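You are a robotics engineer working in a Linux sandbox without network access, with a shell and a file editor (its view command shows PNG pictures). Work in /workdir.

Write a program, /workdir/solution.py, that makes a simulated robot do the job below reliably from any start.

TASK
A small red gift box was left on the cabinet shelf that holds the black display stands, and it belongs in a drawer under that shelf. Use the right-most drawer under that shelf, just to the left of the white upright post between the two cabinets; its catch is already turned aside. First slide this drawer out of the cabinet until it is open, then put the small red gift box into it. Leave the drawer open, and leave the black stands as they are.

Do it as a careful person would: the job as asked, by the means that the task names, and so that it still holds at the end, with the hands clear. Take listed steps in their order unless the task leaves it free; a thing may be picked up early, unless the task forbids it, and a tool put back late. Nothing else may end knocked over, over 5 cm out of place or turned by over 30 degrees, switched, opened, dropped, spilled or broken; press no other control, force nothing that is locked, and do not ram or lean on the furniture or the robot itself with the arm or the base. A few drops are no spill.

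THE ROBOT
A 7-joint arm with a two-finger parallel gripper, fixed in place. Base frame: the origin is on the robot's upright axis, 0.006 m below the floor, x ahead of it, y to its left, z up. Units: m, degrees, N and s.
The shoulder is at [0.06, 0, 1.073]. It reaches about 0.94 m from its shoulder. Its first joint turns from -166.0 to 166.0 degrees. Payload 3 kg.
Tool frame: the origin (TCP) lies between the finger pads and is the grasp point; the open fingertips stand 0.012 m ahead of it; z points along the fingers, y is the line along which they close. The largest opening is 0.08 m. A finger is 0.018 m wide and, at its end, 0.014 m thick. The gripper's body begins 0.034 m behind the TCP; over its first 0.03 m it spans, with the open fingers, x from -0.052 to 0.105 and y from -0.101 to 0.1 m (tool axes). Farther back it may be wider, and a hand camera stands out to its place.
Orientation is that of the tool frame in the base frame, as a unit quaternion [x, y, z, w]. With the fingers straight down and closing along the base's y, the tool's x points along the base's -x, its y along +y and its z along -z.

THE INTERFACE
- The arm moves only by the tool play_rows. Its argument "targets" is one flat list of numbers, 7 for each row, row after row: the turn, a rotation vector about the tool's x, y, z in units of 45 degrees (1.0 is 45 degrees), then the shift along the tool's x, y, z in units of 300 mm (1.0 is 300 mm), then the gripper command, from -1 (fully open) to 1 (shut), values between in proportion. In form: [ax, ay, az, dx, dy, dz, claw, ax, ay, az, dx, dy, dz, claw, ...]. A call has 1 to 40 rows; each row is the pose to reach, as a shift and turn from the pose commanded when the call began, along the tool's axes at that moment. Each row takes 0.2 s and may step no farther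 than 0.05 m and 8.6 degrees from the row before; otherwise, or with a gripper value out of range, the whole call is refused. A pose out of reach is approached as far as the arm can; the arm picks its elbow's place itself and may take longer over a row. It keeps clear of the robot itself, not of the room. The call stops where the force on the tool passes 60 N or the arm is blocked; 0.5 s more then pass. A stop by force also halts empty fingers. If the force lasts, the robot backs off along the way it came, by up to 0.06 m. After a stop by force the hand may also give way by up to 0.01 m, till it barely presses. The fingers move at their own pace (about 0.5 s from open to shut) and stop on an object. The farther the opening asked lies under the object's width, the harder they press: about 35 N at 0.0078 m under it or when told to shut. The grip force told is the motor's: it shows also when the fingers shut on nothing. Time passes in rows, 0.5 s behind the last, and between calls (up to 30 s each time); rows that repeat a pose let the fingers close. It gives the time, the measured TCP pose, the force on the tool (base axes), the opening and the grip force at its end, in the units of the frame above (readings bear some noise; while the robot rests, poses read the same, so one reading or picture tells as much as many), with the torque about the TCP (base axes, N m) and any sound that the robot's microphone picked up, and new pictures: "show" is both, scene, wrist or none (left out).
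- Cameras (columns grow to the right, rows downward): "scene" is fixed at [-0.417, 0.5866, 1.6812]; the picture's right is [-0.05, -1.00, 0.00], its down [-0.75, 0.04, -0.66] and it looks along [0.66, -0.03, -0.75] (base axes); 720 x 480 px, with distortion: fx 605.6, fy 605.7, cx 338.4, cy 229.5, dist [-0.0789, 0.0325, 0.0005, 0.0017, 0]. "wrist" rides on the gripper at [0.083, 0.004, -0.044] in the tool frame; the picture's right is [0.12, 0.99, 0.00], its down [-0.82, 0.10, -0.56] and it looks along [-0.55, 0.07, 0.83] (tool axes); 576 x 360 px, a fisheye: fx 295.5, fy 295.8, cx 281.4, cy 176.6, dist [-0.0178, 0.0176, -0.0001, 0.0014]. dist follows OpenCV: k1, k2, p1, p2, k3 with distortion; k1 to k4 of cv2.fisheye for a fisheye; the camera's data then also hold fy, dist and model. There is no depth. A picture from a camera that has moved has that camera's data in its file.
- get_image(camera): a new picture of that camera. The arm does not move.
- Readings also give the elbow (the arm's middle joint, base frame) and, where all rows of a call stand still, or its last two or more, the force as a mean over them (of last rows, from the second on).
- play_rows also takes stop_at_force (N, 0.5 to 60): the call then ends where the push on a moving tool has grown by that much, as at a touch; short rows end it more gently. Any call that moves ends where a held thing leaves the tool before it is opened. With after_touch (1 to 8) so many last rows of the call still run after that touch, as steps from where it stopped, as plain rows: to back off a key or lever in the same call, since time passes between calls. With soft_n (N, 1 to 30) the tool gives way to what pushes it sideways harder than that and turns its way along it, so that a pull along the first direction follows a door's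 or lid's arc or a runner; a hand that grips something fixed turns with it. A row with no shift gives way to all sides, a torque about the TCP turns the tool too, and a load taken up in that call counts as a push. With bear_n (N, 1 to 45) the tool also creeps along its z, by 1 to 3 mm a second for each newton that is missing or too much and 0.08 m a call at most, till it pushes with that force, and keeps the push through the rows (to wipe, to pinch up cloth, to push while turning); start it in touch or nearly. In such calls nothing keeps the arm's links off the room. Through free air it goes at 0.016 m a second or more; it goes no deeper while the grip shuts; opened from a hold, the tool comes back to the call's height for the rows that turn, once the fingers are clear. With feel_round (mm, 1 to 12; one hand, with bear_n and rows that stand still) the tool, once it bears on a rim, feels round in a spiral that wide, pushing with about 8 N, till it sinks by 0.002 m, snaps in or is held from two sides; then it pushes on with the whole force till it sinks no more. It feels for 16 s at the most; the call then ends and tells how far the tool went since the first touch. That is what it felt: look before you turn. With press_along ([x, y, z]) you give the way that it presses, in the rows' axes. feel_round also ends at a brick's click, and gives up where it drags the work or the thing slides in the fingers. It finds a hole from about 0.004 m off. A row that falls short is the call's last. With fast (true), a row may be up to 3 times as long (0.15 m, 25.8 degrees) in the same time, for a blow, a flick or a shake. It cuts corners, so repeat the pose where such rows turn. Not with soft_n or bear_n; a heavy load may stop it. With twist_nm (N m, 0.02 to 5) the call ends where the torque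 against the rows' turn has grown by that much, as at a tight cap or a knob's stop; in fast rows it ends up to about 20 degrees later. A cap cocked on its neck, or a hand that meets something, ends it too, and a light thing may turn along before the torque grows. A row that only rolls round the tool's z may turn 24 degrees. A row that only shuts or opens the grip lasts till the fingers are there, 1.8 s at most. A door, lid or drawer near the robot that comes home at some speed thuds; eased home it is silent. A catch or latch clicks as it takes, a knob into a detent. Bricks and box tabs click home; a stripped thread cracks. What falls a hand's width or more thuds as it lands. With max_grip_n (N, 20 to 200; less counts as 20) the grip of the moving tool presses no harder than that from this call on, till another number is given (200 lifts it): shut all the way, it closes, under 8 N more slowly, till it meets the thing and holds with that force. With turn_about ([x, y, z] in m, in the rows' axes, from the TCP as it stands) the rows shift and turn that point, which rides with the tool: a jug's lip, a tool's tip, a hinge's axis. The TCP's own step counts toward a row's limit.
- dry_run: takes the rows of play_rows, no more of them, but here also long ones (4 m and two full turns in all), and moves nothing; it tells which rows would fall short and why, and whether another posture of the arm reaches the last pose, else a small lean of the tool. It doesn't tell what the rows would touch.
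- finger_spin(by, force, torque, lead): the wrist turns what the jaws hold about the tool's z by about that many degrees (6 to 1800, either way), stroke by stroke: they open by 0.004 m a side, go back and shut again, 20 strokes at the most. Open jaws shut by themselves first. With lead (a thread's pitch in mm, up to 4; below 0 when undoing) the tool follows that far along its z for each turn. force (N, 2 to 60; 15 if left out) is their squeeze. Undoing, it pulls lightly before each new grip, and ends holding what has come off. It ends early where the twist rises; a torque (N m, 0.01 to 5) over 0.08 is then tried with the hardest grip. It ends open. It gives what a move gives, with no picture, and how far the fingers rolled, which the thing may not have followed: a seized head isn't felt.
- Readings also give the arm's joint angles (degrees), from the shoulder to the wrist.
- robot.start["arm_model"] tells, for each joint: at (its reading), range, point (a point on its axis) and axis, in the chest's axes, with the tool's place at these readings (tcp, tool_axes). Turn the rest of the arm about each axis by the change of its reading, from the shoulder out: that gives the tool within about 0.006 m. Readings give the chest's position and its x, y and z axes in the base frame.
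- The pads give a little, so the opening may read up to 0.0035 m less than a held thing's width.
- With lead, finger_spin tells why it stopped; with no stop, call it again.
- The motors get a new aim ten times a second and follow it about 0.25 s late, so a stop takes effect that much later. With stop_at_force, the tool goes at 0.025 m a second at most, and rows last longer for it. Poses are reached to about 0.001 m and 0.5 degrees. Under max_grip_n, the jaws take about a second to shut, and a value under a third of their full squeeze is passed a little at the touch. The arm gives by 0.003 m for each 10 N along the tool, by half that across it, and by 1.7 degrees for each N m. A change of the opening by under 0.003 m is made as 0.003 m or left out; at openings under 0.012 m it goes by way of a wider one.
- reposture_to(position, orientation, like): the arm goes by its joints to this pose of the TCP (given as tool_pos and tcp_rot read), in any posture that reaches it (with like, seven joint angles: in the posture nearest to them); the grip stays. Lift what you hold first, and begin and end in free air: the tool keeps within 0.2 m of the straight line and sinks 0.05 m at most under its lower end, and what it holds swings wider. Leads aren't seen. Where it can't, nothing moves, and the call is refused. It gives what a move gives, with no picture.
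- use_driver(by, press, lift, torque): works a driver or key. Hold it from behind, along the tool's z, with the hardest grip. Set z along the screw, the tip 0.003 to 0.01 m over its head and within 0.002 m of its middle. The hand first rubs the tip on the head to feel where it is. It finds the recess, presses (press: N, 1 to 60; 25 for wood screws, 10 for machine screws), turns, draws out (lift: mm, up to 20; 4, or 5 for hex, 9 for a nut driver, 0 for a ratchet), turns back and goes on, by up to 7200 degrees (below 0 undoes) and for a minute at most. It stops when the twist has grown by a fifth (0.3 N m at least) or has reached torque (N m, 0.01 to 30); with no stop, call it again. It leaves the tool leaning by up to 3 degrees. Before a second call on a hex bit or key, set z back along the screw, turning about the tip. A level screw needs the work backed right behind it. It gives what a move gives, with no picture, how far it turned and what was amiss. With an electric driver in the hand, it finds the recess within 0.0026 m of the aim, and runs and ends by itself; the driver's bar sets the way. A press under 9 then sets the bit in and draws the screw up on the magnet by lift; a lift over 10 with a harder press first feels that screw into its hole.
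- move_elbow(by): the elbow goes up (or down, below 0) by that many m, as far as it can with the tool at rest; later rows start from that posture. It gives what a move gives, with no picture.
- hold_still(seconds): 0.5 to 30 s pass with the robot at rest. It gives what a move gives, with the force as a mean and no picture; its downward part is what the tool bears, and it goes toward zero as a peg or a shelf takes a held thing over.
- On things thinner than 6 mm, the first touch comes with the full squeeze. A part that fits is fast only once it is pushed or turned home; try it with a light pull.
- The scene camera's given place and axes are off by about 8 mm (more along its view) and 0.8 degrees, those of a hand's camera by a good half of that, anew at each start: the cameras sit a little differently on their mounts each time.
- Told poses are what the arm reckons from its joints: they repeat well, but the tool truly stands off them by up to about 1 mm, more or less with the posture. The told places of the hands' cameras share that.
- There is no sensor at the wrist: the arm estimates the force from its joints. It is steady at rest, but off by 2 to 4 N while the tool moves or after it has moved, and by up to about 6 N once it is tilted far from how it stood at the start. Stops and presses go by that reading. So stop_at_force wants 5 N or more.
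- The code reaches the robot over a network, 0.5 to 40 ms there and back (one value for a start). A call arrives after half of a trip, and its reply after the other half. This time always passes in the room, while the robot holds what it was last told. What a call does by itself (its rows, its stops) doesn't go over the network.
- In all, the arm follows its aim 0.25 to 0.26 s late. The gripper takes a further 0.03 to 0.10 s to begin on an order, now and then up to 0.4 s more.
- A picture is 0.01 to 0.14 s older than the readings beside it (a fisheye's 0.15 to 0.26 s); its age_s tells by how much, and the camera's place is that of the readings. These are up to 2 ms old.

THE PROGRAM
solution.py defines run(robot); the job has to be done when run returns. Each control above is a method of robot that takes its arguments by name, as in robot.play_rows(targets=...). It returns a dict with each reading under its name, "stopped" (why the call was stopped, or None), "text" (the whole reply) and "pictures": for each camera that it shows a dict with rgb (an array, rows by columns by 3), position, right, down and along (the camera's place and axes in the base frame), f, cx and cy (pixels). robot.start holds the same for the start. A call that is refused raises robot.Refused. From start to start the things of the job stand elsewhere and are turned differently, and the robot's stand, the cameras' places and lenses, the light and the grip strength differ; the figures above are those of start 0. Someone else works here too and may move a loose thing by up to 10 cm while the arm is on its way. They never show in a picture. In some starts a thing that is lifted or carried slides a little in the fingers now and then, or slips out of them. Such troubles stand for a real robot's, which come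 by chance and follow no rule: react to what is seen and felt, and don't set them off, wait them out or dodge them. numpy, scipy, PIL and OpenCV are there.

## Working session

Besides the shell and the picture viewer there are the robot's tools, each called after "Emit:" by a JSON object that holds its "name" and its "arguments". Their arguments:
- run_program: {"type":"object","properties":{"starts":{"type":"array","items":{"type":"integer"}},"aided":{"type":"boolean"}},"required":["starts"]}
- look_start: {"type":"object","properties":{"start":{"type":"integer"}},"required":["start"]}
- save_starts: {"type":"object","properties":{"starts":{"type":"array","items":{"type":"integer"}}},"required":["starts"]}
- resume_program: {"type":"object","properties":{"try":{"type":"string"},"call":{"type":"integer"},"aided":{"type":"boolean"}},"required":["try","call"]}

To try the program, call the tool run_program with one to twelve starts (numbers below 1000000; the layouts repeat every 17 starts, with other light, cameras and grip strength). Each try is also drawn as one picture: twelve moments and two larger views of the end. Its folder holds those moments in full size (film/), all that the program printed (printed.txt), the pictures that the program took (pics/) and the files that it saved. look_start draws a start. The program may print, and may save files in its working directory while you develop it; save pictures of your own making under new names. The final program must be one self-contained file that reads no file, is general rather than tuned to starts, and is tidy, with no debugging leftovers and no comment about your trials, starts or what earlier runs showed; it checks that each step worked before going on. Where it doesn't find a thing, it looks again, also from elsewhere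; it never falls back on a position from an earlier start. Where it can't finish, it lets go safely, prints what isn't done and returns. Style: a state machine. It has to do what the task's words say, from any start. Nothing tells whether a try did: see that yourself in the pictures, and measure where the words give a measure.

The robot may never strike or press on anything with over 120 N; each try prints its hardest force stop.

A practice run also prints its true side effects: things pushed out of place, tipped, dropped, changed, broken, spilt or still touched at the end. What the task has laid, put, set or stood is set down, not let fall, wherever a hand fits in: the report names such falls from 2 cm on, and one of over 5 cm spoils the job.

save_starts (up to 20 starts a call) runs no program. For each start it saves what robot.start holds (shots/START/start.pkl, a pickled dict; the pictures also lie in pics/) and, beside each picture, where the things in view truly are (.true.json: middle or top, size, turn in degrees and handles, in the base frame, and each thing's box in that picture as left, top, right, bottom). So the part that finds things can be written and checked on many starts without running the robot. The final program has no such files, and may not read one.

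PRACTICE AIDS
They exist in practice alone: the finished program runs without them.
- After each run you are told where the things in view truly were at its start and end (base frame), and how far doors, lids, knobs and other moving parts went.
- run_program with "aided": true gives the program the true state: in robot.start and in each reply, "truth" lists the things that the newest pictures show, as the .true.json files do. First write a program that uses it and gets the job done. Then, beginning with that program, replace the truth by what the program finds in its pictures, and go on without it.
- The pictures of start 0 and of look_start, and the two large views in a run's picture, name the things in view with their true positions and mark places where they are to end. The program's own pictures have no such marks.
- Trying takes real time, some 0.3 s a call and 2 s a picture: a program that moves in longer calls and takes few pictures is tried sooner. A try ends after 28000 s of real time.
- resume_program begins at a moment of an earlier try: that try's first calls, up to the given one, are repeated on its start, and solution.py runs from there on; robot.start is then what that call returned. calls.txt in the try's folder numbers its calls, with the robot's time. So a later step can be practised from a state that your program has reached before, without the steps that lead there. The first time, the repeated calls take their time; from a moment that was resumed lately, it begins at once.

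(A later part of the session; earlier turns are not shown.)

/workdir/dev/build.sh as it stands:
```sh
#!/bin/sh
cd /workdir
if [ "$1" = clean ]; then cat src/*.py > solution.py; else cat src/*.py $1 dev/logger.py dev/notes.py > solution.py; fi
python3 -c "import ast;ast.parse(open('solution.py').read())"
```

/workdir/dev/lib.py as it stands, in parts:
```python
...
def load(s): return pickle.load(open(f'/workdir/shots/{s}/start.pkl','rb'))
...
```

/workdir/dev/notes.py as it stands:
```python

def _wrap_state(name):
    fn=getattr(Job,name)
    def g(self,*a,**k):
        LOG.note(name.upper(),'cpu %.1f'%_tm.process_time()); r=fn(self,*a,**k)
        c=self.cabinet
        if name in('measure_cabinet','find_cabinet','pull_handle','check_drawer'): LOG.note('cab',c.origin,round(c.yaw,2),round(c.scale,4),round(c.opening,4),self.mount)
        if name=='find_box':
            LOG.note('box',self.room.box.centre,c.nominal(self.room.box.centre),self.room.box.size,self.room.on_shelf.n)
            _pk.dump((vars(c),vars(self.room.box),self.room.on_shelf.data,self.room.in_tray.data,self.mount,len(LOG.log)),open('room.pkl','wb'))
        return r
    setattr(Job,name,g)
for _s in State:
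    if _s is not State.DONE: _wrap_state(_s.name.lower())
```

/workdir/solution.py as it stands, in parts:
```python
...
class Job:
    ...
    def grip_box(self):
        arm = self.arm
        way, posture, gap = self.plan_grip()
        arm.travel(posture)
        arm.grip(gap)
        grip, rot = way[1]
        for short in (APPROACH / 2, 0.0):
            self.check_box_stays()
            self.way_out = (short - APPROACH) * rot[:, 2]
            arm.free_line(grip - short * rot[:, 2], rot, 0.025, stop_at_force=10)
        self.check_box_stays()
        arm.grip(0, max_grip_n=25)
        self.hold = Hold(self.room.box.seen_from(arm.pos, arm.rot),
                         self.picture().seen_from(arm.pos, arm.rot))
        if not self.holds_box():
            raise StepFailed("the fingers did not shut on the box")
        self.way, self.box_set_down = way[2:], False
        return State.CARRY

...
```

View /workdir/runs/027_start172/film.png

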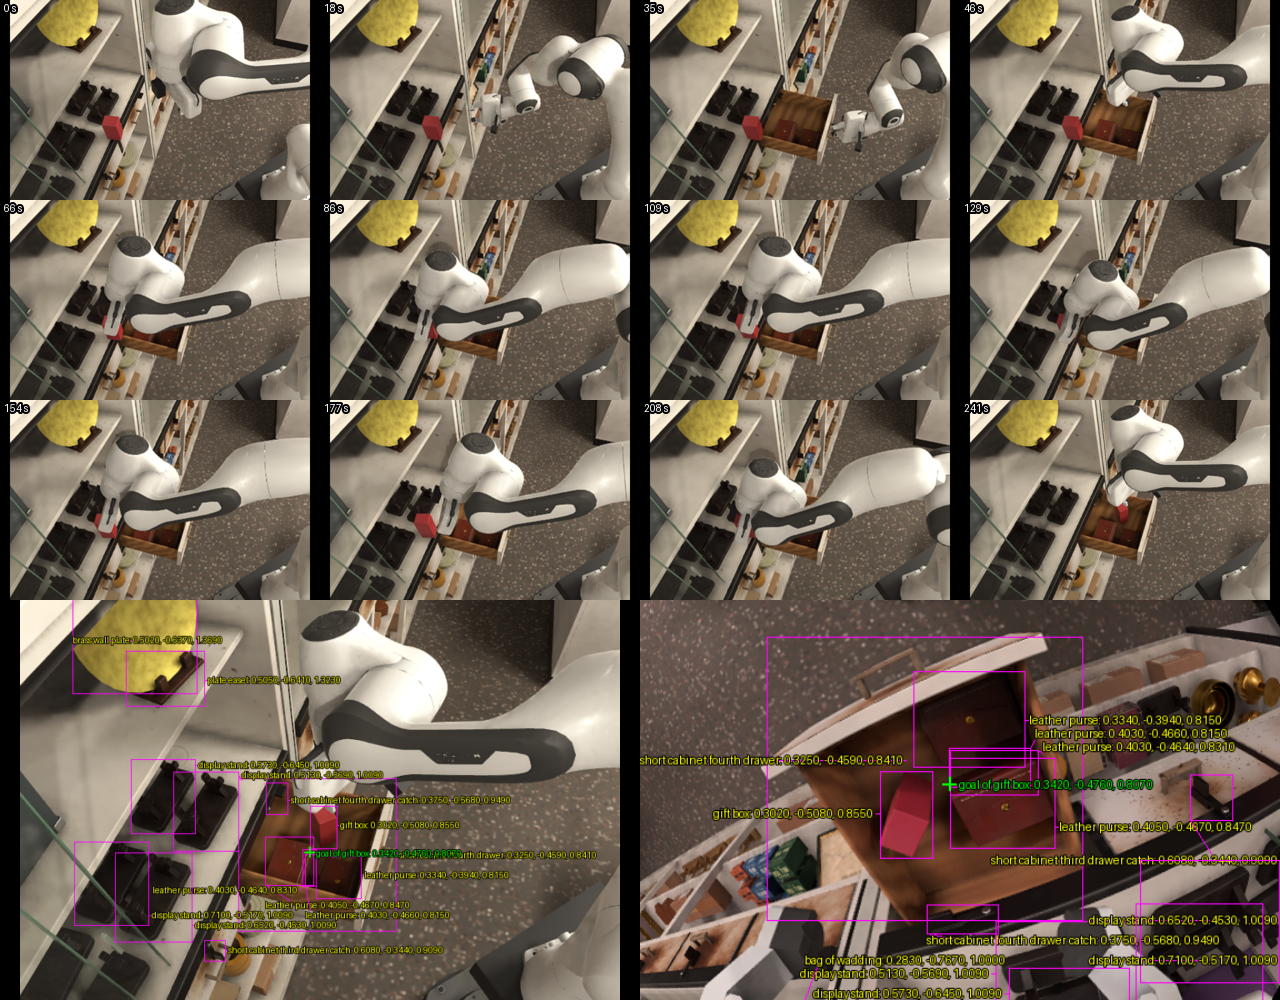

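View /workdir/runs/027_start170/film.png

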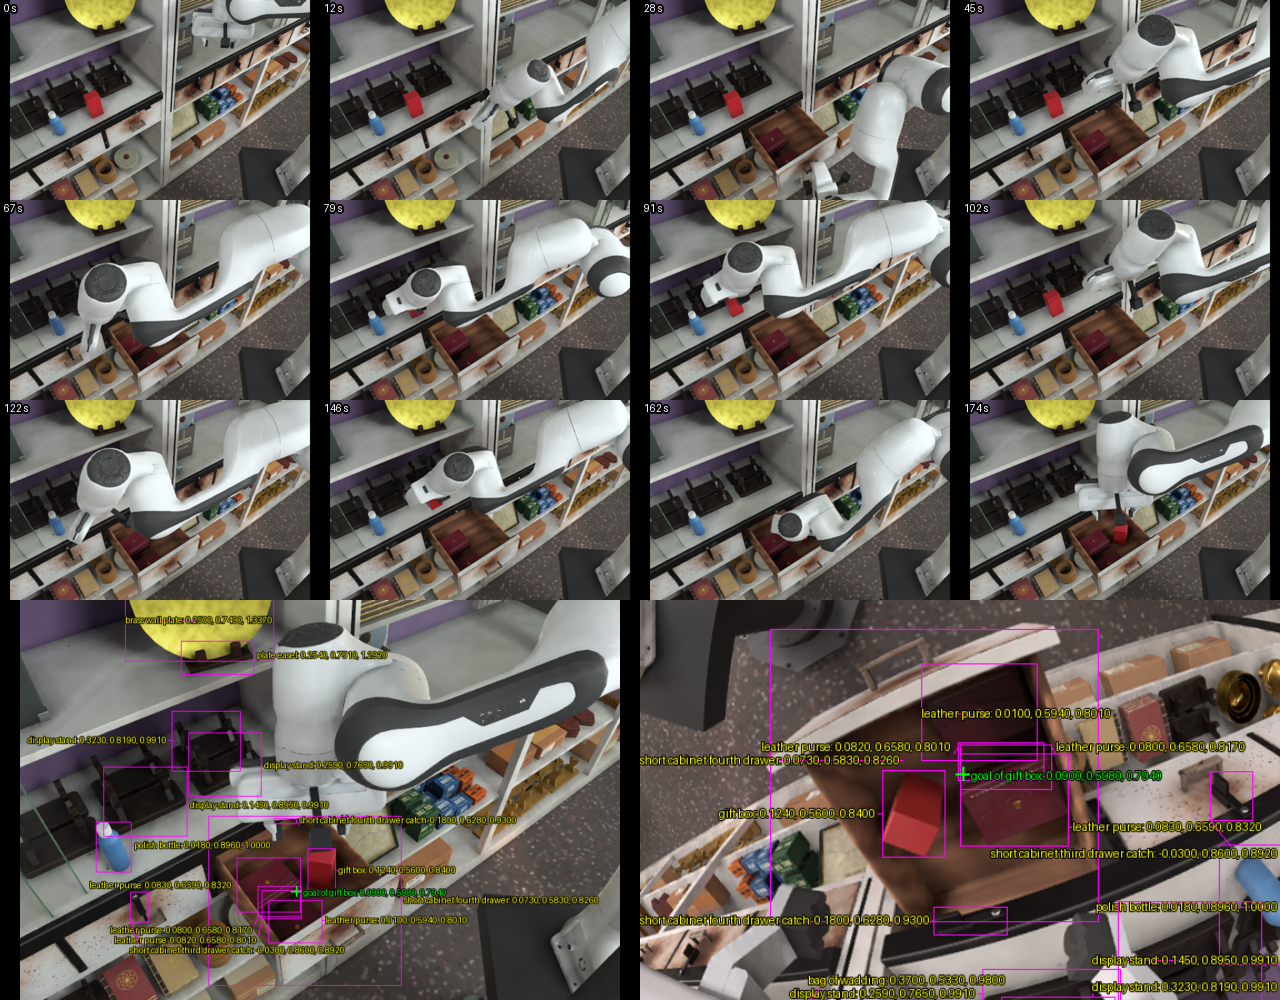

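```bash
cd /workdir && python3 - <<'E'
import cv2,numpy as np,json,glob
rows=[]
for s,lo,hi in ((170,15,22),(172,15,44)):
    fs=sorted(glob.glob(f'runs/027_start{s}/pics/*_wrist.png'))[lo:hi]
    for f in fs:
        j=json.load(open(f[:-4]+'.json')); im=cv2.resize(cv2.imread(f),(288,180))
        cv2.putText(im,f"{s}/{f.split('/')[-1][:3]} z={j['position'][2]:.3f}",(3,14),0,0.5,(0,255,255),2); rows.append(im)
while len(rows)%6: rows.append(rows[0]*0)
cv2.imwrite('dev/m170.png',np.vstack([np.hstack(rows[i:i+6]) for i in range(0,len(rows),6)]))
E
cmp solution.py runs/027_start172/solution.py && echo same
```

```text
same
```

View /workdir/dev/m170.png

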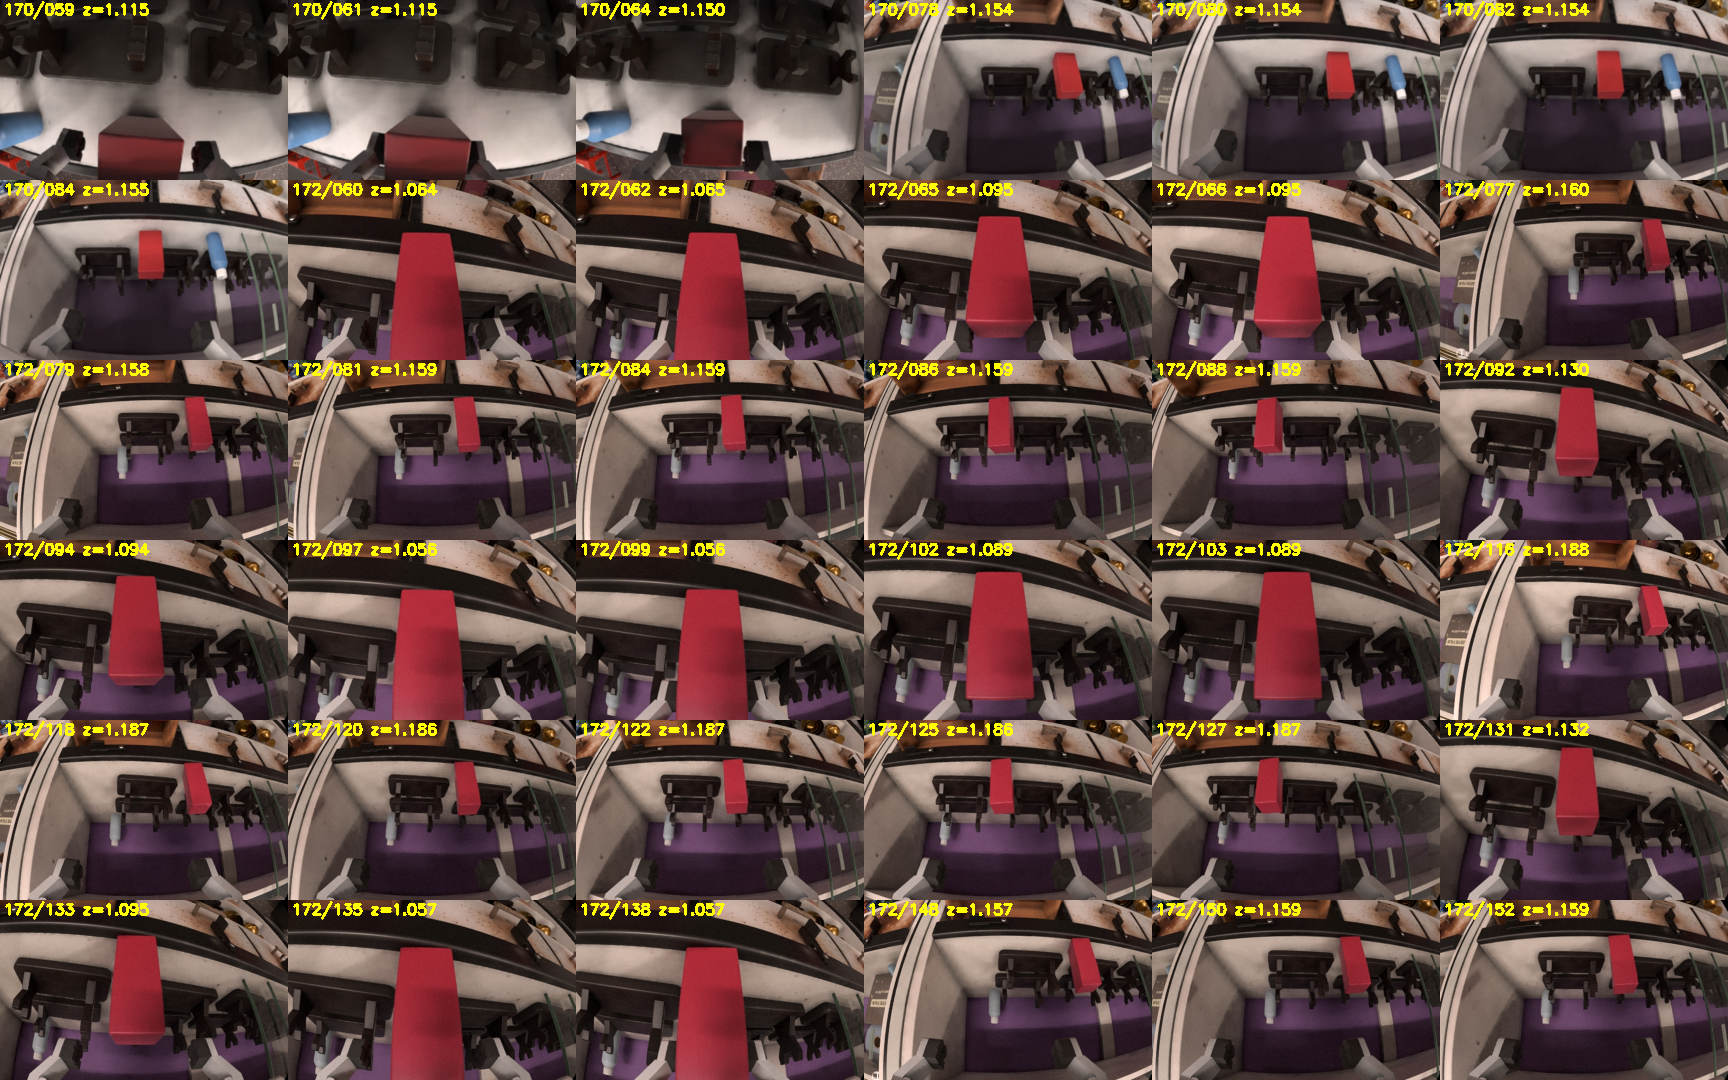

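```bash
cd /workdir && sh dev/build.sh && sed -i 's/arm.grip(0, max_grip_n=25)/arm.grip(0, max_grip_n=200)/' solution.py && grep -n "max_grip_n" solution.py; grep -h "max_grip_n" runs/026_start1*/trace.txt | cut -c1-220
```

```text
1348:        arm.grip(0, max_grip_n=200, soft_n=12)
1405:        arm.grip(0, max_grip_n=200)
16 27.5 play 3 {'max_grip_n': 200, 'soft_n': 12} [0.3643, 0.5418, 0.9389] [78, 28, -1, 124, -111, 78, 64] [-1.5, -5.4, -1.3] 0.0165 56.4  
50 91.1 play 3 {'max_grip_n': 25} [0.3623, 0.6396, 1.1431] [69, 17, -1, 90, -17, 56, 50] [-0.1, -2.6, -0.1] 0.0517 21.8  
15 25.2 play 3 {'max_grip_n': 200, 'soft_n': 12} [0.2696, 0.696, 0.839] [80, 53, 8, 96, -119, 80, 59] [4.5, -3.4, 1.2] 0.0148 44.4  
49 79.2 play 3 {'max_grip_n': 25} [0.2693, 0.7568, 1.0193] [92, 42, -20, 71, -8, 57, 60] [-0.3, 1.1, 0.0] 0.0464 22.6  
13 23.0 play 3 {'max_grip_n': 200, 'soft_n': 12} [0.2202, 0.63, 0.9213] [53, 33, 8, 117, 110, 74, -64] [-1.7, 0.1, 0.2] 0.0165 44.4  
47 79.3 play 3 {'max_grip_n': 25} [0.1115, 0.6903, 1.1248] [93, 13, -6, 101, -13, 45, 34] [-0.3, -0.3, 2.5] 0.0515 25.7  
19 39.6 play 3 {'max_grip_n': 200, 'soft_n': 12} [0.3248, 0.6859, 0.8622] [79, 48, 1, 99, -122, 72, 63] [-1.3, 2.7, 5.7] 0.0151 53.3  
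54 95.8 play 3 {'max_grip_n': 25} [0.3013, 0.7671, 1.0494] [64, 37, 11, 76, -3, 45, -8] [-0.9, 0.0, 0.1] 0.0376 20.7  
14 21.3 play 3 {'max_grip_n': 200, 'soft_n': 12} [0.7613, -0.3885, 0.8365] [-50, 61, 18, 82, 120, 55, -67] [-1.2, -1.4, 0.4] 0.0148 50.7  
48 73.5 play 3 {'max_grip_n': 25} [0.7884, -0.2145, 1.0172] [-31, 30, 15, 93, 20, 34, -51] [-1.2, -1.0, 0.6] 0.0464 25.4  
13 23.5 play 3 {'max_grip_n': 200, 'soft_n': 12} [0.4151, -0.5223, 0.9361] [-77, 32, 4, 117, 102, 80, -60] [-3.1, 0.2, 6.5] 0.0164 56.3  
49 85.7 play 3 {'max_grip_n': 25} [0.5203, -0.512, 1.1401] [54, -56, -92, 113, -51, 25, -189] [0.3, 0.1, 3.7] 0.0514 21.5  
```

Emit:
{"name": "run_program", "arguments": {"starts": [168,172,151,170], "aided": true}}

```text
start 168: the program ran to its end; ended at 118 s after 69 calls; force stops 0; side effects: none; picture: runs/028_start168/film.png
truly, at the start (base frame, m): short cabinet fourth drawer middle [0.477, 0.641, 0.921], slid to 0.0 (shut 0.0, open 0.261); gift box middle [0.365, 0.642, 1.111], turned 26.0 degrees; long cabinet first glass door middle [0.829, 0.089, 1.363], slid to -0.0 (shut 0.0, open 0.815); long cabinet second glass door middle [0.848, 0.046, 1.363], slid to 0.8025 (shut 0.0, open 0.825); bag of wadding middle [0.614, 0.407, 1.094]; picture frame middle [0.773, 0.416, 1.378], turned -48.0 degrees; picture frame middle [0.772, 0.417, 1.413], turned -48.0 degrees; picture frame middle [0.774, 0.419, 1.39], turned -49.0 degrees; picture frame middle [0.775, 0.417, 1.401], turned -49.0 degrees; picture frame middle [0.775, 0.416, 1.435], turned -49.0 degrees; picture frame middle [0.777, 0.417, 1.424], turned -49.0 degrees; picture frame middle [0.776, 0.418, 1.447], turned -49.0 degrees; long cabinet first drawer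 catch middle [0.608, 0.282, 0.995], turned to -0.0 degrees (shut 0.0, open 90.0)
truly, at the end (base frame, m): short cabinet fourth drawer middle [0.281, 0.471, 0.921], slid to 0.2594 (shut 0.0, open 0.261); gift box middle [0.334, 0.435, 0.937], turned -14.0 degrees; short cabinet fourth drawer top [0.301, 0.488, 0.885], turned -49.0 degrees; short cabinet fourth drawer catch middle [0.403, 0.519, 1.038], turned to 90.0 degrees (shut 0.0, open 90.0); leather purse middle [0.295, 0.556, 0.928], turned -47.0 degrees; leather purse middle [0.212, 0.484, 0.893], turned -49.0 degrees; leather purse middle [0.291, 0.555, 0.911], turned -47.0 degrees; display stand middle [0.478, 0.608, 1.101], turned -50.0 degrees; leather purse middle [0.294, 0.554, 0.893], turned -48.0 degrees; display stand middle [0.353, 0.756, 1.101], turned -50.0 degrees; plate easel middle [0.489, 0.655, 1.446], turned -59.0 degrees; short cabinet third drawer catch middle [0.172, 0.784, 0.995], turned to -0.0 degrees (shut 0.0, open 90.0); brass wall plate middle [0.484, 0.652, 1.496], turned -59.0 degrees; bag of wadding middle [0.614, 0.407, 1.094]; display stand middle [0.552, 0.675, 1.101], turned -47.0 degrees
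truly, parts that move: short cabinet fourth drawer slides from 0 (shut) to 261 (open) mm: 0 at the start, 0 to 261.1 on the way, 259.4 at the end; long cabinet first glass door slides from 0 (shut) to 815 (open) mm: -0 at the start, -0 to -0 on the way, -0 at the end; long cabinet second glass door slides from 0 (shut) to 825 (open) mm: 802.5 at the start, 802.5 to 802.5 on the way, 802.5 at the end; long cabinet first drawer catch turns from 0 (shut) to 90 (open) degrees: -0 at the start, -0 to -0 on the way, -0 at the end; short cabinet fourth drawer catch turns from 0 (shut) to 90 (open) degrees: 90 at the start, 90 to 90 on the way, 90 at the end; short cabinet third drawer catch turns from 0 (shut) to 90 (open) degrees: -0 at the start, -0 to -0 on the way, -0 at the end; short cabinet third drawer slides from 0 (shut) to 261 (open) mm: 0 at the start, 0 to 0 on the way, 0 at the end; long cabinet first drawer slides from 0 (shut) to 261 (open) mm: 0 at the start, 0 to 0 on the way, 0 at the end
Done: the drawer is 99% open and the box is in it.

start 172: the program ran to its end; ended at 110 s after 69 calls; force stops 0; side effects: none; picture: runs/028_start172/film.png
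truly, at the start (base frame, m): short cabinet fourth drawer middle [0.491, -0.631, 0.841], slid to 0.0 (shut 0.0, open 0.24); gift box middle [0.52, -0.441, 1.019], turned 54.0 degrees; plate easel middle [0.505, -0.641, 1.323], turned -146.0 degrees; short cabinet fourth drawer catch middle [0.375, -0.568, 0.949], turned to 90.0 degrees (shut 0.0, open 90.0); display stand middle [0.513, -0.569, 1.009], turned -139.0 degrees; brass wall plate middle [0.502, -0.637, 1.369], turned -146.0 degrees; display stand middle [0.652, -0.453, 1.009], turned -137.0 degrees; short cabinet third drawer catch middle [0.608, -0.344, 0.909], turned to -0.0 degrees (shut 0.0, open 90.0); display stand middle [0.573, -0.645, 1.009], turned -137.0 degrees
truly, at the end (base frame, m): short cabinet fourth drawer middle [0.325, -0.459, 0.841], slid to 0.2386 (shut 0.0, open 0.24); gift box middle [0.301, -0.51, 0.855], turned -5.0 degrees; short cabinet fourth drawer top [0.342, -0.476, 0.807], turned -136.0 degrees; short cabinet fourth drawer catch middle [0.375, -0.568, 0.949], turned to 90.0 degrees (shut 0.0, open 90.0); leather purse middle [0.405, -0.467, 0.847], turned -134.0 degrees; display stand middle [0.513, -0.569, 1.009], turned -139.0 degrees; leather purse middle [0.334, -0.394, 0.815], turned -136.0 degrees; leather purse middle [0.403, -0.464, 0.831], turned -134.0 degrees; leather purse middle [0.403, -0.466, 0.815], turned -135.0 degrees; plate easel middle [0.505, -0.641, 1.323], turned -146.0 degrees; short cabinet third drawer catch middle [0.608, -0.344, 0.909], turned to -0.0 degrees (shut 0.0, open 90.0); display stand middle [0.652, -0.453, 1.009], turned -137.0 degrees; display stand middle [0.573, -0.645, 1.009], turned -137.0 degrees; bag of wadding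 middle [0.283, -0.767, 1.0]; brass wall plate middle [0.502, -0.637, 1.369], turned -146.0 degrees; display stand middle [0.71, -0.517, 1.009], turned -136.0 degrees
truly, parts that move: short cabinet fourth drawer slides from 0 (shut) to 240 (open) mm: 0 at the start, 0 to 239.8 on the way, 238.6 at the end; short cabinet fourth drawer catch turns from 0 (shut) to 90 (open) degrees: 90 at the start, 90 to 90 on the way, 90 at the end; short cabinet third drawer catch turns from 0 (shut) to 90 (open) degrees: -0 at the start, -0 to -0 on the way, -0 at the end; short cabinet third drawer slides from 0 (shut) to 240 (open) mm: 0 at the start, 0 to 0 on the way, 0 at the end; long cabinet first drawer catch turns from 0 (shut) to 90 (open) degrees: -0 at the start, -0 to -0 on the way, -0 at the end; long cabinet first drawer slides from 0 (shut) to 240 (open) mm: 0 at the start, 0 to 0 on the way, 0 at the end
Done: the drawer is 99% open and the box is in it.

start 151: the program ran to its end; ended at 116 s after 68 calls; force stops 0; side effects: none; picture: runs/028_start151/film.png
truly, at the start (base frame, m): short cabinet fourth drawer middle [0.477, 0.641, 0.921], slid to 0.0 (shut 0.0, open 0.261); gift box middle [0.365, 0.642, 1.111], turned 26.0 degrees; bag of wadding middle [0.614, 0.407, 1.094]; long cabinet first drawer catch middle [0.608, 0.282, 0.995], turned to -0.0 degrees (shut 0.0, open 90.0); picture frame middle [0.773, 0.416, 1.378], turned -48.0 degrees; picture frame middle [0.774, 0.419, 1.39], turned -49.0 degrees; picture frame middle [0.775, 0.417, 1.401], turned -49.0 degrees; picture frame middle [0.772, 0.417, 1.413], turned -48.0 degrees; picture frame middle [0.777, 0.417, 1.424], turned -49.0 degrees; short cabinet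 fourth drawer catch middle [0.403, 0.519, 1.038], turned to 90.0 degrees (shut 0.0, open 90.0); long cabinet first glass door middle [0.829, 0.089, 1.363], slid to -0.0 (shut 0.0, open 0.815); film roll middle [0.815, 0.432, 1.282], turned -52.0 degrees; plate easel middle [0.489, 0.655, 1.446], turned -59.0 degrees; display stand middle [0.478, 0.608, 1.101], turned -50.0 degrees; long cabinet second glass door middle [0.848, 0.046, 1.363], slid to 0.8025 (shut 0.0, open 0.825); roll cradle middle [0.817, 0.435, 1.145], turned -52.0 degrees
truly, at the end (base frame, m): short cabinet fourth drawer middle [0.281, 0.47, 0.921], slid to 0.2597 (shut 0.0, open 0.261); gift box middle [0.328, 0.444, 0.937], turned -14.0 degrees; short cabinet fourth drawer top [0.301, 0.487, 0.885], turned -49.0 degrees; short cabinet fourth drawer catch middle [0.403, 0.519, 1.038], turned to 90.0 degrees (shut 0.0, open 90.0); leather purse middle [0.294, 0.556, 0.928], turned -47.0 degrees; leather purse middle [0.211, 0.484, 0.893], turned -49.0 degrees; leather purse middle [0.291, 0.555, 0.911], turned -47.0 degrees; display stand middle [0.478, 0.608, 1.101], turned -50.0 degrees; leather purse middle [0.293, 0.554, 0.893], turned -48.0 degrees; display stand middle [0.353, 0.756, 1.101], turned -50.0 degrees; plate easel middle [0.489, 0.655, 1.446], turned -59.0 degrees; short cabinet third drawer catch middle [0.172, 0.784, 0.995], turned to -0.0 degrees (shut 0.0, open 90.0); brass wall plate middle [0.484, 0.652, 1.496], turned -59.0 degrees; bag of wadding middle [0.614, 0.407, 1.094]
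truly, parts that move: short cabinet fourth drawer slides from 0 (shut) to 261 (open) mm: 0 at the start, 0 to 261.1 on the way, 259.7 at the end; long cabinet first drawer catch turns from 0 (shut) to 90 (open) degrees: -0 at the start, -0 to -0 on the way, -0 at the end; short cabinet fourth drawer catch turns from 0 (shut) to 90 (open) degrees: 90 at the start, 90 to 90 on the way, 90 at the end; long cabinet first glass door slides from 0 (shut) to 815 (open) mm: -0 at the start, -0 to -0 on the way, -0 at the end; long cabinet second glass door slides from 0 (shut) to 825 (open) mm: 802.5 at the start, 802.5 to 802.5 on the way, 802.5 at the end; short cabinet third drawer catch turns from 0 (shut) to 90 (open) degrees: -0 at the start, -0 to -0 on the way, -0 at the end; short cabinet third drawer slides from 0 (shut) to 261 (open) mm: 0 at the start, 0 to 0 on the way, 0 at the end; long cabinet first drawer slides from 0 (shut) to 261 (open) mm: 0 at the start, 0 to 0 on the way, 0 at the end
Done: the drawer is 100% open and the box is in it.

start 170: the program ran to its end; ended at 172 s after 109 calls; force stops 0; side effects: none; picture: runs/028_start170/film.png
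truly, at the start (base frame, m): short cabinet fourth drawer middle [0.244, 0.738, 0.826], slid to 0.0 (shut 0.0, open 0.232); gift box middle [0.115, 0.796, 0.995], turned 40.0 degrees; bag of wadding middle [0.37, 0.533, 0.98]; long cabinet first drawer catch middle [0.367, 0.422, 0.892], turned to -0.0 degrees (shut 0.0, open 90.0); picture frame middle [0.511, 0.544, 1.232], turned -47.0 degrees; picture frame middle [0.511, 0.547, 1.243], turned -48.0 degrees; picture frame middle [0.513, 0.545, 1.253], turned -48.0 degrees; picture frame middle [0.51, 0.545, 1.263], turned -47.0 degrees; long cabinet first glass door middle [0.567, 0.255, 1.218], slid to -0.0 (shut 0.0, open 0.724); picture frame middle [0.514, 0.545, 1.273], turned -48.0 degrees; picture frame middle [0.513, 0.544, 1.283], turned -48.0 degrees; film roll middle [0.537, 0.57, 1.147], turned -50.0 degrees; picture frame middle [0.513, 0.546, 1.293], turned -47.0 degrees; picture frame middle [0.514, 0.546, 1.304], turned -47.0 degrees; long cabinet second glass door middle [0.571, 0.232, 1.218], slid to 0.7334 (shut 0.0, open 0.733); roll cradle middle [0.54, 0.572, 1.025], turned -50.0 degrees
truly, at the end (base frame, m): short cabinet fourth drawer middle [0.072, 0.582, 0.826], slid to 0.232 (shut 0.0, open 0.232); gift box middle [0.125, 0.559, 0.84], turned -11.0 degrees; short cabinet fourth drawer top [0.089, 0.598, 0.794], turned -48.0 degrees; short cabinet fourth drawer catch middle [0.18, 0.628, 0.93], turned to 90.0 degrees (shut 0.0, open 90.0); leather purse middle [0.082, 0.659, 0.832], turned -46.0 degrees; leather purse middle [0.01, 0.593, 0.801], turned -48.0 degrees; leather purse middle [0.079, 0.658, 0.817], turned -46.0 degrees; leather purse middle [0.081, 0.657, 0.801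], turned -47.0 degrees; plate easel middle [0.254, 0.751, 1.292], turned -58.0 degrees; display stand middle [0.259, 0.765, 0.991], turned -49.0 degrees; polish bottle middle [0.018, 0.896, 1.0], turned -93.0 degrees; short cabinet third drawer catch middle [-0.03, 0.86, 0.892], turned to -0.0 degrees (shut 0.0, open 90.0); display stand middle [0.145, 0.895, 0.991], turned -49.0 degrees; bag of wadding middle [0.37, 0.533, 0.98]; brass wall plate middle [0.25, 0.749, 1.337], turned -58.0 degrees; display stand middle [0.323, 0.819, 0.991], turned -48.0 degrees
truly, parts that move: short cabinet fourth drawer slides from 0 (shut) to 232 (open) mm: 0 at the start, 0 to 232.1 on the way, 232 at the end; long cabinet first drawer catch turns from 0 (shut) to 90 (open) degrees: -0 at the start, -0 to -0 on the way, -0 at the end; long cabinet first glass door slides from 0 (shut) to 724 (open) mm: -0 at the start, -0 to -0 on the way, -0 at the end; long cabinet second glass door slides from 0 (shut) to 733 (open) mm: 733.4 at the start, 733.4 to 733.4 on the way, 733.4 at the end; short cabinet fourth drawer catch turns from 0 (shut) to 90 (open) degrees: 90 at the start, 90 to 90 on the way, 90 at the end; short cabinet third drawer catch turns from 0 (shut) to 90 (open) degrees: -0 at the start, -0 to -0 on the way, -0 at the end; short cabinet third drawer slides from 0 (shut) to 232 (open) mm: 0 at the start, 0 to 0 on the way, 0 at the end; long cabinet first drawer slides from 0 (shut) to 232 (open) mm: 0 at the start, 0 to 0 on the way, 0 at the end
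The box has slid in the fingers.
Done: the drawer is 100% open and the box is in it.
```

```bash
cd /workdir && sh dev/build.sh && grep -n "max_grip_n" solution.py; for s in 168 170; do echo == $s; sed -n '/GRIP_BOX/,/SET_DOWN/p' runs/028_start$s/trace.txt | cut -c1-170 | head -22; done
```

```text
1348:        arm.grip(0, max_grip_n=200, soft_n=12)
1405:        arm.grip(0, max_grip_n=25)
== 168
# GRIP_BOX cpu 10.5
42 75.1 repo 1.6  [0.3364, 0.6249, 1.2169] [70, 12, 0, 87, -17, 65, 50] [0.9, -0.1, -0.5] 0.08 0.0  
43 76.2 play 3  [0.3356, 0.625, 1.2177] [70, 12, 0, 86, -17, 66, 50] [1.1, 0.4, 0.7] 0.08 0.1  
44 77.0 play 1 {'show': 'wrist'} [0.3356, 0.625, 1.2178] [70, 12, 0, 86, -17, 66, 50] [0.9, 0.4, 0.9] 0.08 0.1  
45 79.3 play 9 {'stop_at_force': 10} [0.3495, 0.6309, 1.1798] [69, 14, -1, 89, -17, 61, 50] [1.8, 0.2, 1.5] 0.08 0.1  
46 80.0 play 1 {'show': 'wrist'} [0.3493, 0.631, 1.1802] [69, 14, -1, 89, -17, 61, 50] [1.8, 0.3, 1.4] 0.08 0.1  
47 82.2 play 8 {'stop_at_force': 10} [0.3636, 0.638, 1.1431] [68, 17, -1, 90, -17, 57, 50] [1.6, 0.3, 0.4] 0.08 0.0  
48 82.9 play 1 {'show': 'wrist'} [0.3634, 0.638, 1.1433] [68, 17, -1, 90, -17, 57, 50] [1.4, 0.4, 0.5] 0.08 0.1  
49 84.3 play 3 {'max_grip_n': 200} [0.3633, 0.6381, 1.1436] [68, 17, -1, 90, -17, 57, 50] [0.4, -0.3, -0.2] 0.0514 28.8  
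50 85.0 play 1 {'show': 'wrist'} [0.3634, 0.6381, 1.1436] [68, 17, -1, 90, -17, 57, 50] [0.2, -0.3, -0.1] 0.0514 28.9  
# CARRY cpu 18.6
51 86.4 play 3  [0.3626, 0.6376, 1.1793] [68, 17, 0, 86, -17, 61, 49] [1.7, 1.8, 0.1] 0.0514 29.3  
52 87.1 play 1 {'show': 'wrist'} [0.3626, 0.6376, 1.1794] [68, 17, 0, 86, -17, 61, 49] [1.5, 1.8, 0.1] 0.0514 29.6  
53 88.4 play 2  [0.3523, 0.6282, 1.1797] [69, 14, 0, 89, -17, 61, 49] [2.4, 0.8, -0.4] 0.0514 28.8  
54 89.1 play 1 {'show': 'wrist'} [0.3526, 0.6282, 1.1795] [68, 14, 0, 89, -17, 61, 49] [2.4, 0.7, -0.4] 0.0514 29.2  
55 91.8 play 9  [0.2798, 0.5638, 1.1785] [70, -1, 2, 109, -19, 58, 56] [1.0, 0.6, -0.7] 0.0514 29.4  
56 92.5 play 1 {'show': 'wrist'} [0.2802, 0.5639, 1.1788] [70, -1, 2, 109, -19, 58, 56] [1.2, 0.9, -0.2] 0.0514 28.6  
57 95.9 play 12  [0.3367, 0.4334, 1.1791] [68, -12, -3, 118, -22, 71, 86] [0.7, 1.8, -0.7] 0.0514 28.9  
58 96.6 play 1 {'show': 'wrist'} [0.3365, 0.4335, 1.1792] [68, -12, -3, 118, -22, 71, 86] [0.8, 1.7, -0.7] 0.0514 29.8  
59 100.7 play 16  [0.3348, 0.4339, 0.9987] [64, -2, -2, 134, -27, 47, 96] [1.4, 0.6, -0.1] 0.0514 29.1  
60 101.4 play 1 {'show': 'wrist'} [0.3348, 0.4339, 0.999] [64, -2, -2, 134, -27, 47, 96] [1.4, 0.6, -0.3] 0.0514 28.9  
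# SET_DOWN cpu 20.4
== 170
# GRIP_BOX cpu 9.8
39 64.9 repo 1.0  [-0.0167, 0.7339, 1.1328] [86, 24, 19, 84, -41, 61, 38] [-3.1, 1.2, 0.3] 0.08 0.1  
40 66.6 repo 1.4  [0.0142, 0.7438, 1.1118] [87, 26, 15, 84, -42, 58, -6] [-3.2, 0.5, 0.4] 0.08 0.0  
41 68.4 repo 2.2  [0.0438, 0.752, 1.0917] [87, 27, 13, 85, -44, 55, -49] [-2.2, -0.1, 0.7] 0.08 0.1  
42 70.1 repo 2.4  [0.0738, 0.7573, 1.0727] [88, 28, 8, 86, -46, 52, -92] [-1.7, 0.9, -0.2] 0.08 0.1  
43 71.1 repo 2.1  [0.0774, 0.7636, 1.0848] [88, 28, 6, 86, -44, 50, -102] [-1.6, 0.5, 1.8] 0.08 0.1  
44 72.2 play 3  [0.0776, 0.7636, 1.0846] [88, 28, 6, 86, -45, 50, -101] [-1.5, 0.7, 1.8] 0.08 0.0  
45 72.9 play 1 {'show': 'wrist'} [0.0775, 0.7636, 1.0846] [88, 28, 6, 86, -45, 50, -101] [-1.5, 0.4, 1.9] 0.08 0.0  
46 75.1 play 8 {'stop_at_force': 10} [0.0957, 0.779, 1.0529] [88, 32, 6, 83, -46, 48, -101] [-3.4, 1.3, 1.4] 0.08 0.0  
47 75.8 play 1 {'show': 'wrist'} [0.0955, 0.7791, 1.0531] [88, 32, 6, 83, -46, 48, -101] [-3.0, 1.0, 1.4] 0.08 0.0  
48 78.2 play 9 {'stop_at_force': 10} [0.1154, 0.7962, 1.0221] [86, 38, 5, 80, -47, 46, -101] [-1.9, 0.3, 0.8] 0.08 0.0  
49 78.9 play 1 {'show': 'wrist'} [0.1151, 0.796, 1.0219] [86, 38, 5, 80, -47, 46, -101] [-1.9, 0.2, 0.6] 0.08 0.0  
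50 80.2 play 3 {'max_grip_n': 200} [0.1151, 0.7961, 1.0219] [86, 38, 5, 80, -46, 46, -102] [-1.8, 1.3, 0.0] 0.0466 53.4  
51 81.0 play 1 {'show': 'wrist'} [0.115, 0.7961, 1.0219] [86, 38, 5, 80, -46, 46, -102] [-1.8, 1.2, 0.1] 0.0466 53.7  
# CARRY cpu 15.2
52 82.4 play 3  [0.115, 0.7952, 1.0556] [86, 36, 6, 78, -45, 48, -104] [-2.3, 1.9, 1.7] 0.0453 47.1  
53 83.1 play 1 {'show': 'wrist'} [0.1151, 0.7953, 1.0556] [86, 36, 6, 78, -45, 48, -104] [-1.8, 2.5, 3.0] 0.0452 46.6  
# CHECK_HOLD cpu 15.6
54 84.2 play 1 {'show': 'wrist'} [0.1151, 0.7952, 1.0556] [86, 36, 6, 78, -45, 48, -104] [-1.7, 2.7, 3.4] 0.0452 46.8  
# PUT_BACK cpu 15.9
55 85.4 play 1  [0.1148, 0.795, 1.0626] [86, 35, 7, 78, -44, 49, -105] [-2.4, 0.1, -1.4] 0.0452 47.2  
56 86.1 play 1  [0.1169, 0.7981, 1.0641] [84, 37, 8, 75, -41, 52, -108] [-1.6, 0.9, -0.5] 0.0452 46.8  
```

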